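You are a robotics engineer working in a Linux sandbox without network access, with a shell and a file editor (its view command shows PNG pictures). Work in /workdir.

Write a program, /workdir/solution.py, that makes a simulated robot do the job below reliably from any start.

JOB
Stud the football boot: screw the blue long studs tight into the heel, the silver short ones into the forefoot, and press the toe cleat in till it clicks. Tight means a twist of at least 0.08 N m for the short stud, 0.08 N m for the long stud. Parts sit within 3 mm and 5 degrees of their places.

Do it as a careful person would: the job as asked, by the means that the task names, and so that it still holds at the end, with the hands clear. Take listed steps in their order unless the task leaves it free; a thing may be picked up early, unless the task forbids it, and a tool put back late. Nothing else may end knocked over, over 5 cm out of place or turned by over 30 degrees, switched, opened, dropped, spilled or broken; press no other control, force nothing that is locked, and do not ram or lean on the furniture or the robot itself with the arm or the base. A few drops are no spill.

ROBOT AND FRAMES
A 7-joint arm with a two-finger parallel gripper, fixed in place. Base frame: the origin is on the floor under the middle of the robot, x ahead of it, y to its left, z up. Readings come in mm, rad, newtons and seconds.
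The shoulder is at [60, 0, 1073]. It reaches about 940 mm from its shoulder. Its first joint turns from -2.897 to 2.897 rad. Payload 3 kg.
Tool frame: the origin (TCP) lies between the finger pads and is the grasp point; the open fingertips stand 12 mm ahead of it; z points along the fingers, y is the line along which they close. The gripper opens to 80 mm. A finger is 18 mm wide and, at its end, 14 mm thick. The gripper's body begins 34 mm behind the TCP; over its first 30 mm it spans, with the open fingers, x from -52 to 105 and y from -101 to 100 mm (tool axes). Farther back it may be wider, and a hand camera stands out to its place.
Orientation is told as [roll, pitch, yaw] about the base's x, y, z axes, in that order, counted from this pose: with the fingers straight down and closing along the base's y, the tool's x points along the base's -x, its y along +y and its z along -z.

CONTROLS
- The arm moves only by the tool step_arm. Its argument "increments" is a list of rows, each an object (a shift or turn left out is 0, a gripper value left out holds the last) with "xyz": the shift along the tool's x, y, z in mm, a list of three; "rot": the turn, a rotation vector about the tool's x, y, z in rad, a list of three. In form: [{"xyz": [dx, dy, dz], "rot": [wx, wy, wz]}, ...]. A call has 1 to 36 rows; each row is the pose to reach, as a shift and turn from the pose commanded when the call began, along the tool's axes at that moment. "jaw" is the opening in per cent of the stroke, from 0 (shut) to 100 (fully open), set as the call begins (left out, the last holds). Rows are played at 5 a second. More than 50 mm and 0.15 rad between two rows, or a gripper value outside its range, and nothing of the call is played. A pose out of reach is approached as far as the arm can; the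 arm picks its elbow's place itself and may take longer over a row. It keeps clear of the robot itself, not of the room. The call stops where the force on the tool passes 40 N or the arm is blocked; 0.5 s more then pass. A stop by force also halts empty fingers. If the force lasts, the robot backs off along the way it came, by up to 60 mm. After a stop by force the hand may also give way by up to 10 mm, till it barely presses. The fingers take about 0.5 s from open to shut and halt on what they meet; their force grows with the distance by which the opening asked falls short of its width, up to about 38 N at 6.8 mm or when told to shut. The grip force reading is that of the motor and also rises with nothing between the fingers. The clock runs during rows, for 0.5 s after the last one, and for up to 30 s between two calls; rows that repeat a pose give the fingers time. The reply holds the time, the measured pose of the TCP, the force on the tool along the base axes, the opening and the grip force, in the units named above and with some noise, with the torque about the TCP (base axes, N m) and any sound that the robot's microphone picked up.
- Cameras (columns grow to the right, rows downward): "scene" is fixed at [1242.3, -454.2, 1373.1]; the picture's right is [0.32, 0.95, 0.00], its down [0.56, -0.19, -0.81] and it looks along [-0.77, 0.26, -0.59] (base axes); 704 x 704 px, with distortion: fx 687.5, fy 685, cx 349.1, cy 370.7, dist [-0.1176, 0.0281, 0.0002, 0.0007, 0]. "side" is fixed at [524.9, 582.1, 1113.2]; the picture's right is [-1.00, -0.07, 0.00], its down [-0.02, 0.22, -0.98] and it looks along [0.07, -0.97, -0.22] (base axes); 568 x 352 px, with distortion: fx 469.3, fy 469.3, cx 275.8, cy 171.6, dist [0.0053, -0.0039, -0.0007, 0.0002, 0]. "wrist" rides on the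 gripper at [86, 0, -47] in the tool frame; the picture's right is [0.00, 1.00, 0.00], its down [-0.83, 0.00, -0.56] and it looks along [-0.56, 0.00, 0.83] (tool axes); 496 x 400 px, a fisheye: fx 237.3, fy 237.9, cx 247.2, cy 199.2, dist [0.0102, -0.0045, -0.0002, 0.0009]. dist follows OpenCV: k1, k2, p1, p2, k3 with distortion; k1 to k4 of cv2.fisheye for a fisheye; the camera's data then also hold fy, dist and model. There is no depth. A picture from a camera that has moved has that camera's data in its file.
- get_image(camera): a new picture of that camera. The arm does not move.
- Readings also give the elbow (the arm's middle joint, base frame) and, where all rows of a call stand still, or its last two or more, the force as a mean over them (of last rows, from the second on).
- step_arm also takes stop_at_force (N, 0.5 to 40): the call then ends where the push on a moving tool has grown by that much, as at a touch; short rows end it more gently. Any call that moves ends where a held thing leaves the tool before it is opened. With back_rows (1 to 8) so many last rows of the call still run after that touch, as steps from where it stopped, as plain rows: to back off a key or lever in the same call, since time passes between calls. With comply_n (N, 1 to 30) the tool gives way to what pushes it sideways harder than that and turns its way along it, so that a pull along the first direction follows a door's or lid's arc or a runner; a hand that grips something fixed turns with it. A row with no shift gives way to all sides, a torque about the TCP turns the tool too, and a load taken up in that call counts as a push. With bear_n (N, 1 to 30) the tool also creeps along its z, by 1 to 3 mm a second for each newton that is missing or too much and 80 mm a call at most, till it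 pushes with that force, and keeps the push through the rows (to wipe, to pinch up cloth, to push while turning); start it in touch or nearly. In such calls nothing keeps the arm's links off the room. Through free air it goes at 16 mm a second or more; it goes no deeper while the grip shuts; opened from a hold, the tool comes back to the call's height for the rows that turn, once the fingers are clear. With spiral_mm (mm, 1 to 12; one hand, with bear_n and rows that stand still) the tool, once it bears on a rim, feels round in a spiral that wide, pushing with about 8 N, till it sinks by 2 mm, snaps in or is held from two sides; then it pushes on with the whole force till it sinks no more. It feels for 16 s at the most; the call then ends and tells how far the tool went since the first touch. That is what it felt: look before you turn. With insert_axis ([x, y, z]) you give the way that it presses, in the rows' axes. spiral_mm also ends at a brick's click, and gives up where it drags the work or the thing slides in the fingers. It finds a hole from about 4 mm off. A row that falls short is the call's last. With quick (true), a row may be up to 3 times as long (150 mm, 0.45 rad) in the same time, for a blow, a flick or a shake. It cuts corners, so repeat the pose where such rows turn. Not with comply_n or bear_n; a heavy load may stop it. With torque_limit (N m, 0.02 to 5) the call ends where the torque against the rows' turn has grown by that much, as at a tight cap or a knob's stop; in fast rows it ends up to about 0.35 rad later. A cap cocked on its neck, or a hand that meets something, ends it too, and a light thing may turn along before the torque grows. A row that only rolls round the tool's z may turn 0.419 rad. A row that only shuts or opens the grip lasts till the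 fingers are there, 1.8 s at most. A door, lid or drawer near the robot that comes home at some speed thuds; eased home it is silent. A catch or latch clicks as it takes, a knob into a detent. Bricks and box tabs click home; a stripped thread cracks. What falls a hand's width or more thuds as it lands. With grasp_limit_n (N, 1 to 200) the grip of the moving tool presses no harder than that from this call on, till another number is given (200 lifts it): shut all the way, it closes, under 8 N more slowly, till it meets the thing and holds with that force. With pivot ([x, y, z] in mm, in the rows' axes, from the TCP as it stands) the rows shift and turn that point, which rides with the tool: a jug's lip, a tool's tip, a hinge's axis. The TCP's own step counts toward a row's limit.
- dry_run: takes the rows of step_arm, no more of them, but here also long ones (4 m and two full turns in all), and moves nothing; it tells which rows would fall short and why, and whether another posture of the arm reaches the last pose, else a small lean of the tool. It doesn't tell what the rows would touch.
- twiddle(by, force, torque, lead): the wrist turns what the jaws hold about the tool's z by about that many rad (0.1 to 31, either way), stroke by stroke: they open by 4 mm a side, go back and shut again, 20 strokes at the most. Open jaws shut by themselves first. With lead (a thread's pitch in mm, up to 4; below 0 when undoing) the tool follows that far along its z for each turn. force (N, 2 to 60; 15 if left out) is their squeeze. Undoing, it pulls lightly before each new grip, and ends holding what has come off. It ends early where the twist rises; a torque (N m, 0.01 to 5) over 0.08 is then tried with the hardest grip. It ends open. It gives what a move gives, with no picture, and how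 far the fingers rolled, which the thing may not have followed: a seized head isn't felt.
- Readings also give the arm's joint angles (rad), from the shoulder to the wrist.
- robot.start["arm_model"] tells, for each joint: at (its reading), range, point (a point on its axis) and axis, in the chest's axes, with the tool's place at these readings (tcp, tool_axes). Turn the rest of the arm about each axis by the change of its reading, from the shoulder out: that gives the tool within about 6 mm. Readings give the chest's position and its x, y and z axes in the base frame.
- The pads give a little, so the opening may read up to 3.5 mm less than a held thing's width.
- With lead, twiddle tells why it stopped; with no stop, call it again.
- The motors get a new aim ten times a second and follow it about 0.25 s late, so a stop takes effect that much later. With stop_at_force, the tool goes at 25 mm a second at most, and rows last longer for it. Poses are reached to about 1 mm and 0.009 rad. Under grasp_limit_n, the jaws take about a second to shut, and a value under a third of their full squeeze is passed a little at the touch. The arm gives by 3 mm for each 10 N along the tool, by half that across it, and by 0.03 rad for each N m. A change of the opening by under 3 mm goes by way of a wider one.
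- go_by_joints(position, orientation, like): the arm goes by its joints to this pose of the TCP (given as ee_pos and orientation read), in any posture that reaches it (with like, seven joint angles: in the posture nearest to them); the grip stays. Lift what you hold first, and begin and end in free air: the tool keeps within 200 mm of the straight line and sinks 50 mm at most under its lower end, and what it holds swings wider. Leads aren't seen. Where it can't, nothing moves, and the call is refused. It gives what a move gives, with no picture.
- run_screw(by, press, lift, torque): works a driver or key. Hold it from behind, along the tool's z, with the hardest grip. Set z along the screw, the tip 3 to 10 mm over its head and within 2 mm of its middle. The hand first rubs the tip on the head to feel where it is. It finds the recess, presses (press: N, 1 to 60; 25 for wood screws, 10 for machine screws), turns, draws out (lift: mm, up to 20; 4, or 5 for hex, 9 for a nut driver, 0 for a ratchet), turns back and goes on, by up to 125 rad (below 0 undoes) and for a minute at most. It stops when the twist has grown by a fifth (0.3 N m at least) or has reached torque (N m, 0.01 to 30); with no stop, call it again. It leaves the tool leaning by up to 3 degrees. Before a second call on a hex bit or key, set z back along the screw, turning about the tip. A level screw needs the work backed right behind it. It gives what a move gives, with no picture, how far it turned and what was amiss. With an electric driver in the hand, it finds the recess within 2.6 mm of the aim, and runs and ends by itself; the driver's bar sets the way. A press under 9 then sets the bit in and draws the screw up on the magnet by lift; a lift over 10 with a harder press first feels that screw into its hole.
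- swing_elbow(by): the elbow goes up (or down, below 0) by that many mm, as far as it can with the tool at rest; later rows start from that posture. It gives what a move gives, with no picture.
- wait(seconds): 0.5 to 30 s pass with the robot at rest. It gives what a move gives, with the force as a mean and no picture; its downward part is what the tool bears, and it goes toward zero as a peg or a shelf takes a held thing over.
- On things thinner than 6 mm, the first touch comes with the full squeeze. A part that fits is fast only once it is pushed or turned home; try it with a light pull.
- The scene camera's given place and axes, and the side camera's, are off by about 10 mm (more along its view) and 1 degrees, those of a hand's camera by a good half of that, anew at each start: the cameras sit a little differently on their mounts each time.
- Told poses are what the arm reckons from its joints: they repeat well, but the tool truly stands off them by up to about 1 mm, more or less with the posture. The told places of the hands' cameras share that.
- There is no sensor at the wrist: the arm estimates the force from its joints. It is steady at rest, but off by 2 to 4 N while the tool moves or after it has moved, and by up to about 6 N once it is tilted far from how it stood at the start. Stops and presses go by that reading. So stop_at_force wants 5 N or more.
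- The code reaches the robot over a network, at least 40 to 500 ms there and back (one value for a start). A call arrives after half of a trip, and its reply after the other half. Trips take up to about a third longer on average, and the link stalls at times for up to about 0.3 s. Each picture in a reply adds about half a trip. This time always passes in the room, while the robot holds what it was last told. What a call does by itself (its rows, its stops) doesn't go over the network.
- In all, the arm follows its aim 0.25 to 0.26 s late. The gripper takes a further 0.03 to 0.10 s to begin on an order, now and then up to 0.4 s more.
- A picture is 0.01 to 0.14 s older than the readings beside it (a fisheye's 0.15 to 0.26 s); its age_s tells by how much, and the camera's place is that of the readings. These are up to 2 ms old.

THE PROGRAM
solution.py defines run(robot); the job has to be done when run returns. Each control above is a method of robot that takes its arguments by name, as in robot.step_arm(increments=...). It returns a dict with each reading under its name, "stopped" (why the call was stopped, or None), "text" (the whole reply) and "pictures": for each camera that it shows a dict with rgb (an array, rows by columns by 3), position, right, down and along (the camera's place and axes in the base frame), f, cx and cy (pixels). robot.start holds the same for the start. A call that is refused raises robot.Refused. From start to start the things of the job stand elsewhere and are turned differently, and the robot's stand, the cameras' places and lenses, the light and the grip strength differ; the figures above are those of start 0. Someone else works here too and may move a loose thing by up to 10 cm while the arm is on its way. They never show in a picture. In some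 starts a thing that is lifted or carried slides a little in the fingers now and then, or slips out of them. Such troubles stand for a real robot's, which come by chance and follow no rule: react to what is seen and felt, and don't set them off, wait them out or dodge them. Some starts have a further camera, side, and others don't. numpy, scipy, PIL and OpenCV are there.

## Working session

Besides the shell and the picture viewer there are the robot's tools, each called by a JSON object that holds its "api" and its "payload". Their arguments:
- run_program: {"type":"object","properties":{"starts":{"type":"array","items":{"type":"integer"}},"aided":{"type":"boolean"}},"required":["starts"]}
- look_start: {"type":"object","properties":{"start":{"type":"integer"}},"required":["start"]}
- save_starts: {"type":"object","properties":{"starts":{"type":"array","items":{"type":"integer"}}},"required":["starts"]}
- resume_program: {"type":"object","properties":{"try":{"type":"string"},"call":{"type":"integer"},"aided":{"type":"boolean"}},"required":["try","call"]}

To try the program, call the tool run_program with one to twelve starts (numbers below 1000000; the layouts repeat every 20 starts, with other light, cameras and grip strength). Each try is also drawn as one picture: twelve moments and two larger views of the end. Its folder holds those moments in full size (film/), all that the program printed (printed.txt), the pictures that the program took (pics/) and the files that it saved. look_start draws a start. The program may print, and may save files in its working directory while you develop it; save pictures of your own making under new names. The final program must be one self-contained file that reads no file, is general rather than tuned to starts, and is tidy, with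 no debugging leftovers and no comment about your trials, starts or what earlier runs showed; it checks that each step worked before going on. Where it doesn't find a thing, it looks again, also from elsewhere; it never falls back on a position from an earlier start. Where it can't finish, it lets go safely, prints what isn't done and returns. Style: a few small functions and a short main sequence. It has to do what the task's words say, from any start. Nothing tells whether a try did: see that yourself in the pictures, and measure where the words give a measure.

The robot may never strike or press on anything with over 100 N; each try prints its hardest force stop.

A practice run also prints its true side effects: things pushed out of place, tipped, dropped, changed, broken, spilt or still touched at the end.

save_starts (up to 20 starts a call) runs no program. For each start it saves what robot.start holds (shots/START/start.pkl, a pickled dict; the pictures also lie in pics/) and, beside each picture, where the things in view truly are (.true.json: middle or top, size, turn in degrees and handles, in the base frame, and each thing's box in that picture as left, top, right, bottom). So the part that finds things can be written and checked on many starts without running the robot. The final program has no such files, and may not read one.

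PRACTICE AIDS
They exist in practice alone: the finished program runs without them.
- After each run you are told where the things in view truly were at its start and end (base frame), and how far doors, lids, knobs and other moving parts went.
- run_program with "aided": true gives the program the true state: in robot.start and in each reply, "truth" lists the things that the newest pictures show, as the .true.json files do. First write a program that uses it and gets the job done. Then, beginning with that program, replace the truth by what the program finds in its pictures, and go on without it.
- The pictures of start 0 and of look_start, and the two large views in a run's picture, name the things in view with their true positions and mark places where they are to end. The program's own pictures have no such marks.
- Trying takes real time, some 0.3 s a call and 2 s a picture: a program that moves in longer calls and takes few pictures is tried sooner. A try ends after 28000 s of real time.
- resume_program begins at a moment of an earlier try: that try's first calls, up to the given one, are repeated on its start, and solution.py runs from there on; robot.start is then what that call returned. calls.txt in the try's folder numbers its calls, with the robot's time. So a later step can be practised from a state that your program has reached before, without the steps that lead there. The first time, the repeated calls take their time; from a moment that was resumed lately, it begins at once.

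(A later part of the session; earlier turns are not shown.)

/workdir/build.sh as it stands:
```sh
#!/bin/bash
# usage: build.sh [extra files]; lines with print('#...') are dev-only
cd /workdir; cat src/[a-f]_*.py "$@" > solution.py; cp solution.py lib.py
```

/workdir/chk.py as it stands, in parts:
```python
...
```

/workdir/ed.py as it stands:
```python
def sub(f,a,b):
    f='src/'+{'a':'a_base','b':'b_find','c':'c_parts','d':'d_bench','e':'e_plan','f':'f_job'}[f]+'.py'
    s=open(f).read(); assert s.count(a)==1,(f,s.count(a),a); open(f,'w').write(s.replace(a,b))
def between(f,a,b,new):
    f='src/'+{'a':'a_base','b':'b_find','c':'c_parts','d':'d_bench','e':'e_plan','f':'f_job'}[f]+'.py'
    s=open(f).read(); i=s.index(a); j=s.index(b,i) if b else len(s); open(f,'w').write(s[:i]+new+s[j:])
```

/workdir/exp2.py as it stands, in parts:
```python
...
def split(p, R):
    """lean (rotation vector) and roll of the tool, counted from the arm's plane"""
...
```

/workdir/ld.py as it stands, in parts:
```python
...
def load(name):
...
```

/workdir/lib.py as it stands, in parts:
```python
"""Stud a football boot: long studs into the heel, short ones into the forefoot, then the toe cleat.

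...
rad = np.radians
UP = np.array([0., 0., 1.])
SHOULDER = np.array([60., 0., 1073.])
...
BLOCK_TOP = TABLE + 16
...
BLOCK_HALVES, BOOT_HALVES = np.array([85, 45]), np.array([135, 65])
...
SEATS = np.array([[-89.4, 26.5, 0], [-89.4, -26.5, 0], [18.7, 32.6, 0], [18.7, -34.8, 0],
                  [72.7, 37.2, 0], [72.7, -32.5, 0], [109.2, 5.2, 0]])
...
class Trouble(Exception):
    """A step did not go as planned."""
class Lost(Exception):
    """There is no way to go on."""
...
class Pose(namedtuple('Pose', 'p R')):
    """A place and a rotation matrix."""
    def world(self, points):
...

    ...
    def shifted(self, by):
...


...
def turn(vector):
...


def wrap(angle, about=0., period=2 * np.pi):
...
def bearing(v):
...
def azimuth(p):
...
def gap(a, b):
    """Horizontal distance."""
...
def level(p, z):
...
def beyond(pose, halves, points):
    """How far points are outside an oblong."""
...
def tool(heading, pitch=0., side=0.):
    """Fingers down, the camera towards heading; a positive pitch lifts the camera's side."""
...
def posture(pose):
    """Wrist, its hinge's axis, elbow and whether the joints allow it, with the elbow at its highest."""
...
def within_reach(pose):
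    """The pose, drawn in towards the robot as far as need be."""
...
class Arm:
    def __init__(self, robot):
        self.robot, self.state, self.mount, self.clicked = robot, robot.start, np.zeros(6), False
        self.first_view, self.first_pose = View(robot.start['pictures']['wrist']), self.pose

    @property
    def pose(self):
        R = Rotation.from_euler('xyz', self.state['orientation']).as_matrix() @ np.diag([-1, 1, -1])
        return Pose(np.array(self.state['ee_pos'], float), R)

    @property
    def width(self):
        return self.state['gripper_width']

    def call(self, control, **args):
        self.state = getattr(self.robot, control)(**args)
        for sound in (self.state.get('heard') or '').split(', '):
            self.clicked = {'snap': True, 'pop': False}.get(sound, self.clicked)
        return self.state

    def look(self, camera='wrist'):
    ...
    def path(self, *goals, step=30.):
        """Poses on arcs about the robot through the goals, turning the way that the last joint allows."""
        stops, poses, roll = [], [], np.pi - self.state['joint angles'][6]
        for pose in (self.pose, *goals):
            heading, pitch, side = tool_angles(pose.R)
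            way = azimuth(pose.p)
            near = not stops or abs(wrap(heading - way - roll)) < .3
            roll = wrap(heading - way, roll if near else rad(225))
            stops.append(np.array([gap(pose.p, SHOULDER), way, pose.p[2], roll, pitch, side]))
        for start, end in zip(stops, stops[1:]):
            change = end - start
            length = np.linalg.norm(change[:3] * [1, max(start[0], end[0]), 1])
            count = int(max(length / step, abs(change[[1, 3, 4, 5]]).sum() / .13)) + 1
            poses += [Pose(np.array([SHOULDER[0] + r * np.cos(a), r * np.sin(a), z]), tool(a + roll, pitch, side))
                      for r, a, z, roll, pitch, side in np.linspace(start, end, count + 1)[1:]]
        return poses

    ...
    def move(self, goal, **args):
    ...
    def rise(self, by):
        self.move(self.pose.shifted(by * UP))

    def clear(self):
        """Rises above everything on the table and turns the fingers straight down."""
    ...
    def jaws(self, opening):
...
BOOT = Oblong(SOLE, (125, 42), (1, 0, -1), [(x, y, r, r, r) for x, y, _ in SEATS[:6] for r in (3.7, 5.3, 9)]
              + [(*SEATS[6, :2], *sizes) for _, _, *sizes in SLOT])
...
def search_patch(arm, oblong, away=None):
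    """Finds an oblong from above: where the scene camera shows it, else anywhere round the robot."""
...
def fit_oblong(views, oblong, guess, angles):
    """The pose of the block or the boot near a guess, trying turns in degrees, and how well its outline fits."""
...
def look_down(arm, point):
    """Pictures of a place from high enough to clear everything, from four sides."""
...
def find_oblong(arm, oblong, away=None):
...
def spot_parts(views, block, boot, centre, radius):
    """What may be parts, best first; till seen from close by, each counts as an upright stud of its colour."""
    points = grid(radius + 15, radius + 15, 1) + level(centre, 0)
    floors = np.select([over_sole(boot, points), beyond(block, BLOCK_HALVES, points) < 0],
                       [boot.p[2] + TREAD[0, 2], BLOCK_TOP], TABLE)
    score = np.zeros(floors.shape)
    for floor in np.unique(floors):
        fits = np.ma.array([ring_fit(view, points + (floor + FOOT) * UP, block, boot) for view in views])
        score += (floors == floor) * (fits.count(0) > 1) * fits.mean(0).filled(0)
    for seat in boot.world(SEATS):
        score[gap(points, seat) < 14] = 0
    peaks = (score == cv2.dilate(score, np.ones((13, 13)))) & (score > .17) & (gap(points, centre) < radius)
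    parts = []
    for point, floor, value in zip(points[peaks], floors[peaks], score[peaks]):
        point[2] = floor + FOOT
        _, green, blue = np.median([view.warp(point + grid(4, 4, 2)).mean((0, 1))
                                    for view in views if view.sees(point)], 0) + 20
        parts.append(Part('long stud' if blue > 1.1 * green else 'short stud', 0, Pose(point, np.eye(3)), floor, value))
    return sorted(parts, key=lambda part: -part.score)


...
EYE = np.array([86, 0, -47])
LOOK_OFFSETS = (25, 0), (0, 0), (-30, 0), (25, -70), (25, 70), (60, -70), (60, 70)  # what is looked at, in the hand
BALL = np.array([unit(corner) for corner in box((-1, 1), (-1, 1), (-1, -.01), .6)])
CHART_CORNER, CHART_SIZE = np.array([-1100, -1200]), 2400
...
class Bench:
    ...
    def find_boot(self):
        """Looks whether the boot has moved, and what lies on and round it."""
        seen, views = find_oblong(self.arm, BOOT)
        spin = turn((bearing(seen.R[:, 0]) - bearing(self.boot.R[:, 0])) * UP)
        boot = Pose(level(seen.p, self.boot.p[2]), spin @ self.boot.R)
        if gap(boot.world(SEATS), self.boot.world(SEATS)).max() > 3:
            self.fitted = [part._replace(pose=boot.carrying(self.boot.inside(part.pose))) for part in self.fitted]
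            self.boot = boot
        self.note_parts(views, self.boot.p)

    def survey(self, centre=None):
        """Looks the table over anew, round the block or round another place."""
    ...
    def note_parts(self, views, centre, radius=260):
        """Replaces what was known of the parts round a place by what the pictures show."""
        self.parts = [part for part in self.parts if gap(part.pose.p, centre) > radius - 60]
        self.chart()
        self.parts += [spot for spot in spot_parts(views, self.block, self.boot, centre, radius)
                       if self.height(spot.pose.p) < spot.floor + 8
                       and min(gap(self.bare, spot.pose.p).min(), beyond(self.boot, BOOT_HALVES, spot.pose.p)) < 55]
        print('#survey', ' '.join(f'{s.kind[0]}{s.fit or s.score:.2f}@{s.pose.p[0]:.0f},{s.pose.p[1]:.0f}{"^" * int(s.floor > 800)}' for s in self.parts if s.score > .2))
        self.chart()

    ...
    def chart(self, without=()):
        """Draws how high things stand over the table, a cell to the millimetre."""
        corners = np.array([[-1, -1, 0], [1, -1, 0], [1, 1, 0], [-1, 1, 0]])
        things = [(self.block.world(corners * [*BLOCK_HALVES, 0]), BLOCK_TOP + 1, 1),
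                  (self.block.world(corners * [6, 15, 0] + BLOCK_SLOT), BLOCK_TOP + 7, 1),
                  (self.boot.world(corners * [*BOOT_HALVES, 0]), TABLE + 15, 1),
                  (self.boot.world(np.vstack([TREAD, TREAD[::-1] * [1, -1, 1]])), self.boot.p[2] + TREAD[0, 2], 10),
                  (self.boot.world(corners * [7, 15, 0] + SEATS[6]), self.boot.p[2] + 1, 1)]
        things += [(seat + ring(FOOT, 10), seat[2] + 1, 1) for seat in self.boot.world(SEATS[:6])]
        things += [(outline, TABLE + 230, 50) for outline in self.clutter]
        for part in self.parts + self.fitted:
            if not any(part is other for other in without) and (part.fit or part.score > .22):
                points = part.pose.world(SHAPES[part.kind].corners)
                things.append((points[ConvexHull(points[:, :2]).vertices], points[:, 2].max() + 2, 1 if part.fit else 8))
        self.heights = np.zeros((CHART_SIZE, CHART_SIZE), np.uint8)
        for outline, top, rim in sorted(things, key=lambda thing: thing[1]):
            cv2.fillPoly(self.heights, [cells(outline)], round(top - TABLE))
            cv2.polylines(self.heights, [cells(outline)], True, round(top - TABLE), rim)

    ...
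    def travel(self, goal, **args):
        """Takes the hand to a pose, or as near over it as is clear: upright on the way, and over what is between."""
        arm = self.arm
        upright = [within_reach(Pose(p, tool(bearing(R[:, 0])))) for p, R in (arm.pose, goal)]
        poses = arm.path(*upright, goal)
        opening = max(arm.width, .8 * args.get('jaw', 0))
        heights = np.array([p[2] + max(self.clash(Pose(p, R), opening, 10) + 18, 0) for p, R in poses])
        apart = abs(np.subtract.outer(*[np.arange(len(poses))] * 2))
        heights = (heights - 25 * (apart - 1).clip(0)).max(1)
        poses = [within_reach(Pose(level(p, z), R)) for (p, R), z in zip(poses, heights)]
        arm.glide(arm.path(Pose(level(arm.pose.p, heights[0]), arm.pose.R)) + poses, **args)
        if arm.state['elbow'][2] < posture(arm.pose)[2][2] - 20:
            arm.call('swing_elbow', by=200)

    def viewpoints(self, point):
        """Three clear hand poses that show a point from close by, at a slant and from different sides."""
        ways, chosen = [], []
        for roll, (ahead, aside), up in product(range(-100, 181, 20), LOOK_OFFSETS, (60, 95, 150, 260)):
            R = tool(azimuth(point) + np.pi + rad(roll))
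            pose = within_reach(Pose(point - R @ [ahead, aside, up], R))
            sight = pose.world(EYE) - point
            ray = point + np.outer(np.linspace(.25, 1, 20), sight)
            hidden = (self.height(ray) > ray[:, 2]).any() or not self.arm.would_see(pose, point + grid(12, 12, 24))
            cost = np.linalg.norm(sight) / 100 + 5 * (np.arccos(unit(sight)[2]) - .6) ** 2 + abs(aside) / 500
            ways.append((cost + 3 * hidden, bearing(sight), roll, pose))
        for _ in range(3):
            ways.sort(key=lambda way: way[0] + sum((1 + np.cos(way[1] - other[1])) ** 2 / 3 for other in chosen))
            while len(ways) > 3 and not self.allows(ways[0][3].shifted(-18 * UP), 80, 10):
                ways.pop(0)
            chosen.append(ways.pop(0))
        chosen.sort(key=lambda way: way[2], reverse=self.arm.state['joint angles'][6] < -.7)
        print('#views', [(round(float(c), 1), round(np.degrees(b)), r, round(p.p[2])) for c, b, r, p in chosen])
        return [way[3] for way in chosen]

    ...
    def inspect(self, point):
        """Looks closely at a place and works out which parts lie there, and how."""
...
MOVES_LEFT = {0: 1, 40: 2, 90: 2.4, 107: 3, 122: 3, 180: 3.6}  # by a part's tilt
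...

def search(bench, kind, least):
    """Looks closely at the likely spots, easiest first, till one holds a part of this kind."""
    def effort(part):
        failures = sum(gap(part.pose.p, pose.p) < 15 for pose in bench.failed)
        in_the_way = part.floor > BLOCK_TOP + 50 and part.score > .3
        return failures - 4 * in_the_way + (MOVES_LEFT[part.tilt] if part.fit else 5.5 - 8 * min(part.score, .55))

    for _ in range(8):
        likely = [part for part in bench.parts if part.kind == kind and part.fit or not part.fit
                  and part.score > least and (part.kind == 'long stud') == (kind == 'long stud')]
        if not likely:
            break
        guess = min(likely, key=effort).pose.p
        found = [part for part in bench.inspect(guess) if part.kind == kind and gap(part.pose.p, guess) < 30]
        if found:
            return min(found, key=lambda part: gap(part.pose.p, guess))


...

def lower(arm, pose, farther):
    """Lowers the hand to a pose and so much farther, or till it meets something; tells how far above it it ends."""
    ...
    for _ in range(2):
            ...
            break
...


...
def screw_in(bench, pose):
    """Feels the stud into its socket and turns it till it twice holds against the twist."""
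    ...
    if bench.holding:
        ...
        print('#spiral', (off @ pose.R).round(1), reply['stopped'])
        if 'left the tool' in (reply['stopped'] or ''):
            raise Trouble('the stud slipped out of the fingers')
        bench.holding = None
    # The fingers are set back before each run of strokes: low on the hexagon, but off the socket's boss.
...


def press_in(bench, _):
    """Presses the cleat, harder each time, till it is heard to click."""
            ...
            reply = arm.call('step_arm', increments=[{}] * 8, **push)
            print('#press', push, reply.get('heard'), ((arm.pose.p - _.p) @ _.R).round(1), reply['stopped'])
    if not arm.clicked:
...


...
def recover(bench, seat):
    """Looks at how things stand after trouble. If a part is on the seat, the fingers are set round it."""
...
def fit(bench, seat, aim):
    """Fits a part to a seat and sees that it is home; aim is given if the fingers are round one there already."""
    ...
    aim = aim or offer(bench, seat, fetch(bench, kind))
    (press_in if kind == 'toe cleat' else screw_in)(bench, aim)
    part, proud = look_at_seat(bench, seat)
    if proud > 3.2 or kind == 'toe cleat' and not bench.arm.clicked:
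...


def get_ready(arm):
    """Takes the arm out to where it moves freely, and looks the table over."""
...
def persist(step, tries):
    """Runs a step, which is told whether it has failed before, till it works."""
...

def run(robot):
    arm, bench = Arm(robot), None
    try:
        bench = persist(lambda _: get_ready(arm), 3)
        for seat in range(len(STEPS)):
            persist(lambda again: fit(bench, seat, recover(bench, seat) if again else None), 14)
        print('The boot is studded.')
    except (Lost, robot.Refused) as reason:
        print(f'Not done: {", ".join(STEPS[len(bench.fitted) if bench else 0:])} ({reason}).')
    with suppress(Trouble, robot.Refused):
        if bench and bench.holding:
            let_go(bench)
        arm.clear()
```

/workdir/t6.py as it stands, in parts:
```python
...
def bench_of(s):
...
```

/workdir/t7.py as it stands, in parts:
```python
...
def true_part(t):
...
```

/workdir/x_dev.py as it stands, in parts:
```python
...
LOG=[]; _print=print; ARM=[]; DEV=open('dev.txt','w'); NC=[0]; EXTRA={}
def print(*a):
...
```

```bash
cd /workdir && python3 - <<'E'
from ed import *
sub('a',"""        self.state = getattr(self.robot, control)(**args)
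""","""        try:
            self.state = getattr(self.robot, control)(**args)
        except self.robot.Refused as refusal:
            raise Trouble(f'the robot refused a move ({refusal})') from refusal
""")
sub('a',"self.move(self.pose.shifted(by * UP))","self.move(within_reach(self.pose.shifted(by * UP)))")
sub('a',"""    def call(self""","""    @property
    def roll(self):
        \"\"\"How far the camera's side is turned from pointing away from the robot.\"\"\"
        return np.pi - self.state['joint angles'][6]

    def call(self""")
sub('a',"[], [], np.pi - self.state['joint angles'][6]","[], [], self.roll")
sub('d',"""        seen, views = find_oblong(self.arm, BOOT)
        spin = turn((bearing(seen.R[:, 0]) - bearing(self.boot.R[:, 0])) * UP)
        boot = Pose(level(seen.p, self.boot.p[2]), spin @ self.boot.R)
""","""        seen = search_patch(self.arm, BOOT)
        spin = turn(wrap(bearing(seen.R[:, 0]) - bearing(self.boot.R[:, 0]), period=np.pi) * UP)
        views = look_down(self.arm, seen.p)
        boot, score = fit_oblong(views, BOOT, Pose(level(seen.p, self.boot.p[2]), spin @ self.boot.R), range(-9, 10))
        print('#boot', round(score, 2), (boot.world(SEATS) - self.boot.world(SEATS))[[0, 6]].round(1).tolist())
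""")
sub('d',"LOOK_OFFSETS = (25, 0), (0, 0), (-30, 0), (25, -70), (25, 70), (60, -70), (60, 70)  # what is looked at, in the hand\n",
 "LOOK_OFFSETS = (25, 0), (0, 0), (-30, 0), (25, -70), (25, 70), (60, -70), (60, 70)  # from the hand to the point\n")
sub('d',"""        for roll, (ahead, aside), up in product(range(-100, 181, 20), LOOK_OFFSETS, (60, 95, 150, 260)):
            R = tool(azimuth(point) + np.pi + rad(roll))""","""        for roll, (ahead, aside), up in product(rad(range(80, 361, 20)), LOOK_OFFSETS, (60, 95, 150, 260)):
            R = tool(azimuth(point) + roll)""")
sub('d',"ways.append((cost + 3 * hidden, bearing(sight), roll, pose))","ways.append((cost + 3 * hidden + abs(roll - self.arm.roll) / 100, bearing(sight), roll, pose))")
sub('d',"reverse=self.arm.state['joint angles'][6] < -.7)","reverse=self.arm.roll > rad(220))")
sub('d',"round(np.degrees(b)), r, ","round(np.degrees(b)), round(np.degrees(r)), ")
sub('d',"""                things.append((points[ConvexHull(points[:, :2]).vertices], points[:, 2].max() + 2, 1 if part.fit else 8))""",
"""                outline = points[ConvexHull(points[:, :2]).vertices]
                things.append((outline, points[:, 2].max() + 2, 1 if part.fit else 8))""")
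between('f',"def search(","def lower(",'''def search(bench, kind, least, tried):
    """Looks closely at the likely spots not yet tried, easiest first, till one holds a part of this kind."""
    def likely(part):
        alike = part.kind == kind if part.fit else (part.kind == 'long stud') == (kind == 'long stud')
        return alike and part.score > least and all(gap(part.pose.p, point) > 12 for point in tried)

    def effort(part):
        failures = sum(gap(part.pose.p, pose.p) < 15 for pose in bench.failed)
        in_the_way = part.floor > BLOCK_TOP + 50 and part.score > .3
        return failures - 4 * in_the_way + (MOVES_LEFT[part.tilt] if part.fit else 5.5 - 8 * min(part.score, .55))

    for _ in range(6):
        guess = min(filter(likely, bench.parts), key=effort, default=None)
        if not guess:
            break
        point = guess.pose.p
        tried.append(point)
        found = [part for part in bench.inspect(point) if part.kind == kind and gap(part.pose.p, point) < 30]
        if found:
            return min(found, key=lambda part: gap(part.pose.p, point))


def locate(bench, kind):
    """A part of this kind, seen just now; where there is none, the table is looked over anew, place by place."""
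    round_boot = bench.boot.world([[0, 130, 0], [0, -130, 0], [210, 0, 0], [-210, 0, 0]])
    round_block = bench.block.world([[0, 200, 0], [0, -200, 0], [240, 0, 0], [-240, 0, 0]])
    places = [*sorted(round_boot, key=lambda place: gap(place, bench.block.p)), *round_block]
    if part := search(bench, kind, .27, []):
        return part
    for least in (.24, .18):
        tried = []
        for place in [None] + [place for place in places if 350 < gap(place, SHOULDER) < 950]:
            bench.survey(place)
            if part := search(bench, kind, least, tried):
                return part
    raise Lost(f'no {kind} is to be found')


''')
sub('f',"""        if 'left the tool' in (reply['stopped'] or ''):
            raise Trouble('the stud slipped out of the fingers')
""","""        if off[2] < -4.5 or arm.width < 9:
            raise Trouble('the stud did not find its socket')
""")
sub('f',"def press_in(bench, _):","def press_in(bench):")
sub('f',"((arm.pose.p - _.p) @ _.R).round(1)","arm.pose.p")
sub('f',"""    (press_in if kind == 'toe cleat' else screw_in)(bench, aim)
""","""    if kind == 'toe cleat':
        press_in(bench)
    else:
        screw_in(bench, aim)
""")
sub('f',"except (Lost, robot.Refused) as reason:","except Lost as reason:")
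sub('f',"suppress(Trouble, robot.Refused)","suppress(Trouble)")
E
./build.sh; python3 chk.py; cat t6.py | head -30
cat > t16.py <<'E'
from t6 import *
exec(open('t7.py').read().split('ims=[]')[0].split('\n',1)[1])
class R:
    start=pickle.load(open('shots/0/start.pkl','rb'))
for s in map(int,sys.argv[1:]):
    d,b=bench_of(s); t=[t for t in d['truth'] if t['name']=='stud block'][0]; b.block=Pose(level(t['centre'],736),turn(rad(t['yaw'])*UP))
    b.parts=[true_part(t) for t in d['parts']]; b.chart(); b.arm=Arm(R)
    far=max(b.parts,key=lambda p:gap(p.pose.p,SHOULDER)); nearb=min(b.parts,key=lambda p:beyond(b.boot,BOOT_HALVES,p.pose.p))
    for tag,p in (('far',far.pose.p),('near',nearb.pose.p),('side',level(b.boot.world([0,80,0]),729)),('seat',b.boot.world(SEATS[0])+5*UP)):
        t0=time.time(); print(s,tag,round(gap(p,SHOULDER)),end=' '); b.viewpoints(p); 
    print(round(time.time()-t0,1))
E
python3 t16.py 60 65 69 72 74 76 79 2>&1 | cut -c1-150
```

```text
unused ['_', 'run']
long lines [832]
from ds import *
import time,sys
B=pickle.load(open('blocks.pkl','rb'))
def bench_of(s):
    d=load(s); b=Bench.__new__(Bench); b.parts=[]; b.fitted=[]; b.boot=d['boot']; b.block=Pose(*B[s])
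    V=[View(l['pic'],d['mount']) for l in d['log'] if l['cam']=='wrist']
    b.bare,b.clutter=map_table(V,b.block,b.boot); b.note_parts(V[-4:],b.block.p,260)
    return d,b
if __name__=='__main__':
  ims=[]
  for s in range(60,80):
    d,b=bench_of(s); C=np.array([t['centre'] for t in d['parts']])
    print(s,' '.join(f"{p.kind[0]}{p.score:.2f}"+('' if gap(C,p.pose.p).min()<10 else 'X') for p in b.parts),'missing',[t['name'] for t,c in zip(d['parts'],C) if min(gap(c,p.pose.p) for p in b.parts)>10])
    t0=time.time()
    try: st,h=choose_station(b,b.block.p)
    except Trouble: st=None; print('NO STATION')
    c=cells((b.block.p+b.boot.p)/2); im=np.dstack([np.where(b.heights>0,b.heights//2+100,0).astype(np.uint8)]*3)
    for p in b.bare: cv2.circle(im,tuple(cells(p)),3,(0,120,0),-1)
    cv2.circle(im,tuple(cells(SHOULDER)),770,(255,0,255),3)
    for t in d['truth']:
        if t['name']=='shoe cleaner spray':
            cv2.polylines(im,[cells(np.array([[-1,-1,0],[1,-1,0],[1,1,0],[-1,1,0]])*[50,26,0]@turn(rad(t['yaw'])*UP).T+t['centre'])],True,(0,0,255),4)
    if st is not None:
        cv2.circle(im,tuple(cells(st)),12,(0,255,255),-1); cv2.line(im,tuple(cells(st)),tuple(cells(st+100*tool(h)[:,0])),(0,255,255),4)
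        print('   station r',gap(st,SHOULDER).round(),'h',np.degrees(wrap(h-azimuth(st))).round(),round(time.time()-t0,1))
    ims.append(cv2.resize(cv2.getRectSubPix(im,(1000,1000),tuple(map(float,c))),(300,300),interpolation=cv2.INTER_AREA))
  cv2.imwrite('v/a.png',np.vstack([np.hstack(ims[i:i+5]) for i in range(0,20,5)]))
#survey s0.99@636,-546 s0.63@608,-408 l0.57@729,-340 s0.52@733,-434 l0.51@740,-470 s0.47@646,-451 s0.30@648,-362 s0.30@645,-348 s0.29@675,-184 s0.28@6
60 far 831 #views [(1.5, 35, 360, 789), (1.5, -104, 360, 789), (1.4, 156, 260, 789)]
60 near 753 #views [(1.3, -47, 340, 790), (1.3, -147, 240, 790), (1.3, 53, 80, 790)]
60 side 766 #views [(1.9, -5, 360, 824), (2.4, -125, 200, 879), (2.5, 106, 140, 879)]
60 seat 732 #views [(1.3, -17, 340, 930), (1.3, -117, 240, 930), (1.3, 83, 80, 930)]
0.3
#survey s0.66@307,360 s0.59@335,334 s0.59@482,322 l0.48@363,466 l0.40@400,249 s0.31@284,505^ s0.30@410,442 s0.30@285,239 s0.29@433,388 s0.29@439,378 s
65 far 561 #views [(1.3, 12, 320, 789), (1.3, -68, 240, 789), (1.3, 132, 80, 789)]
65 near 553 #views [(1.4, -63, 240, 790), (1.5, 87, 100, 790), (1.5, -153, 80, 790)]
65 side 690 #views [(1.8, 4, 300, 789), (1.5, -86, 140, 789), (2.5, 144, 80, 879)]
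65 seat 760 #views [(1.3, 50, 340, 932), (1.3, -50, 240, 932), (1.3, 150, 80, 932)]
0.2
#survey s0.76@263,641 s0.58@499,649 l0.56@354,734 s0.56@277,728 l0.46@397,594 s0.45@411,645 s0.39@462,735 s0.31@199,518 s0.28@463,723 s0.23@205,535 s0
69 far 831 #views [(1.5, 131, 360, 790), (1.5, -8, 360, 790), (1.4, -108, 260, 790)]
69 near 674 #views [(1.3, 53, 340, 789), (1.3, -47, 240, 789), (1.3, 153, 80, 789)]
69 side 665 #views [(1.5, 147, 340, 789), (1.5, -52, 280, 789), (1.4, -92, 240, 789)]
69 seat 624 #views [(1.3, 69, 340, 929), (1.3, -31, 240, 929), (1.3, 169, 80, 929)]
0.2
#survey s0.95@656,337 s0.78@806,195 s0.66@787,317 l0.48@665,271 l0.45@708,229 s0.29@733,304 s0.28@493,312 s0.26@507,295 s0.25@724,312 s0.25@857,240 s0
72 far 832 #views [(1.5, 86, 360, 789), (1.5, -53, 360, 789), (1.4, -153, 260, 789)]
72 near 685 #views [(1.4, -31, 300, 790), (1.3, 169, 140, 790), (1.5, 80, 120, 790)]
72 side 664 #views [(1.5, 119, 360, 789), (1.5, -80, 300, 789), (1.5, -100, 280, 789)]
72 seat 668 #views [(1.3, 20, 340, 929), (1.3, -80, 240, 929), (1.3, 120, 80, 929)]
0.2
#survey s0.85@673,353 l0.75@766,307 s0.61@681,252 l0.56@727,381 s0.54@901,237 s0.47@739,219 s0.30@762,181 s0.29@772,187 s0.25@806,259 s0.24@600,207 s0
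74 far 872 #views [(1.5, -74, 340, 788), (1.5, -114, 300, 788), (1.8, 165, 80, 823)]
74 near 706 #views [(1.3, -70, 260, 790), (1.3, 130, 100, 790), (1.5, 40, 80, 790)]
74 side 715 #views [(1.5, -95, 160, 789), (1.5, -135, 120, 789), (2.5, 67, 80, 879)]
74 seat 811 #views [(1.3, 39, 360, 930), (1.3, -52, 280, 930), (1.3, 129, 80, 930)]
0.4
#survey s0.71@528,357 s0.65@536,479 s0.60@772,468 l0.58@613,357 s0.57@765,477 s0.49@608,402 l0.48@666,484 s0.42@648,395 s0.30@447,456^ s0.25@450,473^ 
76 far 852 #views [(1.5, -56, 340, 786), (1.5, -116, 280, 786), (1.7, 163, 80, 786)]
76 near 674 #views [(1.4, 25, 340, 790), (1.3, -135, 180, 790), (1.3, 125, 80, 790)]
76 side 700 #views [(1.4, -15, 220, 789), (1.5, -55, 180, 789), (1.5, 86, 100, 789)]
76 seat 721 #views [(1.3, 64, 360, 930), (1.5, 134, 360, 930), (1.4, -96, 200, 930)]
0.3
#survey s0.67@289,466 s0.63@253,418 l0.59@181,590 s0.58@216,386 s0.57@113,563 s0.55@276,531 s0.53@289,535 l0.43@77,507 s0.28@136,315 s0.24@219,471 s0.
79 far 599 #views [(1.3, 59, 340, 789), (1.3, -41, 240, 789), (1.3, 159, 80, 789)]
79 near 506 #views [(1.3, 68, 340, 790), (1.3, -32, 240, 790), (1.3, 168, 80, 790)]
79 side 751 #views [(1.5, 107, 300, 789), (2.7, 11, 240, 879), (1.5, -132, 200, 789)]
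79 seat 648 #views [(1.3, 78, 340, 930), (1.3, -22, 240, 930), (1.3, 178, 80, 930)]
0.2
```

```bash
cd /workdir && python3 - <<'E'
from ed import *
sub('c',"""    for seat in boot.world(SEATS):
        score[gap(points, seat) < 14] = 0
""","""    for seat in boot.world([*SEATS, SEATS[6] + [0, 9, 0], SEATS[6] - [0, 9, 0]]):
        score[gap(points, seat) < 14] = 0
""")
sub('f',"part.score > .3\n","part.score > .32\n")
sub('d',"""        self.parts += [spot for spot in spot_parts(views, self.block, self.boot, centre, radius)
""","""        self.parts += [spot for spot in spot_parts(views, self.block, self.boot, centre, radius)
""")
import json,glob
lay={}
for s in range(20):
    for f in glob.glob(f'shots/{s}/pics/*scene*.true.json'):
        t=json.load(open(f)); t=t if isinstance(t,list) else t.get('things',t)
        for x in t:
            if x['name']=='football boot': lay[s]=x['centre'][:2]
print(lay)
open('x_exp.py','w').write(f'''
LAY={lay}
'''+'''
def run(robot):
    t=time.time()
    c=[x for x in robot.start['truth'] if x['name']=='football boot'][0]['centre'][:2]
    k=min(LAY,key=lambda s:np.hypot(*np.subtract(LAY[s],c)))
    seats,drop={5:([0,6],None),11:([0,6],None),2:([0],(-40,0,0)),4:([2],(40,5,0)),6:([0],(-10,0,12)),7:([0,1],(0,1,-125)),8:([0,1],(60,1,-125)),
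                10:([6],(0,1,-125)),13:([6,2],None),19:([6,2],None),14:([0,6],None),17:([6,5],None)}[k]
    global offer
    _offer=offer; todo=[drop] if drop else []
    def offer(bench,seat,held):
        if todo:
            x,y,z=todo.pop(); arm=bench.arm
            if z<-50: y=max((88,-88),key=lambda y:-gap(bench.boot.world([x,y,0]),bench.block.p))
            p=bench.boot.world([x,y,z+28])
            R=tool(bearing(bench.boot.R[:,1]*np.sign(y)),rad(-25 if z<-50 else 25))
            if not posture(Pose(p,R))[3]: R=tool(bearing(-bench.boot.R[:,1]*np.sign(y)),rad(45 if z<-50 else 25))
            bench.travel(Pose(p,R)); print('#drop at',arm.pose.p); arm.jaws(40); arm.call('wait',seconds=1); arm.jaws(0)
            raise Trouble('test drop')
        return _offer(bench,seat,held)
    arm=Arm(robot)
    try:
        bench = persist(lambda _: get_ready(arm), 3)
        for seat in seats:
            persist(lambda again: fit(bench, seat, recover(bench, seat) if again else None), 4)
            print('fitted',seat)
    except Lost as e: print('lost',e)
    finally: pickle.dump(LOG,open('log.pkl','wb')); print('real',round(time.time()-t),'cpu',round(time.process_time()))
    arm.clear()
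''')
s=open('x_exp.py').read()
open('x_exp.py','w').write(s)
E
./build.sh x_dev.py x_exp.py; sed -i 's/    for least in (.24, .18):/    for least in (.24,):/; s/for place in \[None\] + \[place for place in places if/for place in [None] + [place for place in places[:3] if/' solution.py; python3 chk.py; cat src/[a-f]_*.py > lib.py
```

```text
{0: [746.0, -48.0], 1: [414.0, 445.0], 2: [433.0, -441.0], 3: [80.0, 654.0], 4: [553.0, -14.0], 5: [280.0, 630.0], 6: [26.0, 728.0], 7: [715.0, 93.0], 8: [467.0, 572.0], 9: [35.0, 710.0], 10: [501.0, 426.0], 11: [150.0, 678.0], 12: [572.0, 524.0], 13: [457.0, 419.0], 14: [602.0, 486.0], 15: [535.0, 393.0], 16: [376.0, 555.0], 17: [374.0, 641.0], 18: [460.0, 421.0], 19: [36.0, 702.0]}
unused ['_']
long lines [832, 1155, 1170, 1175, 1180, 1182, 1188]
```

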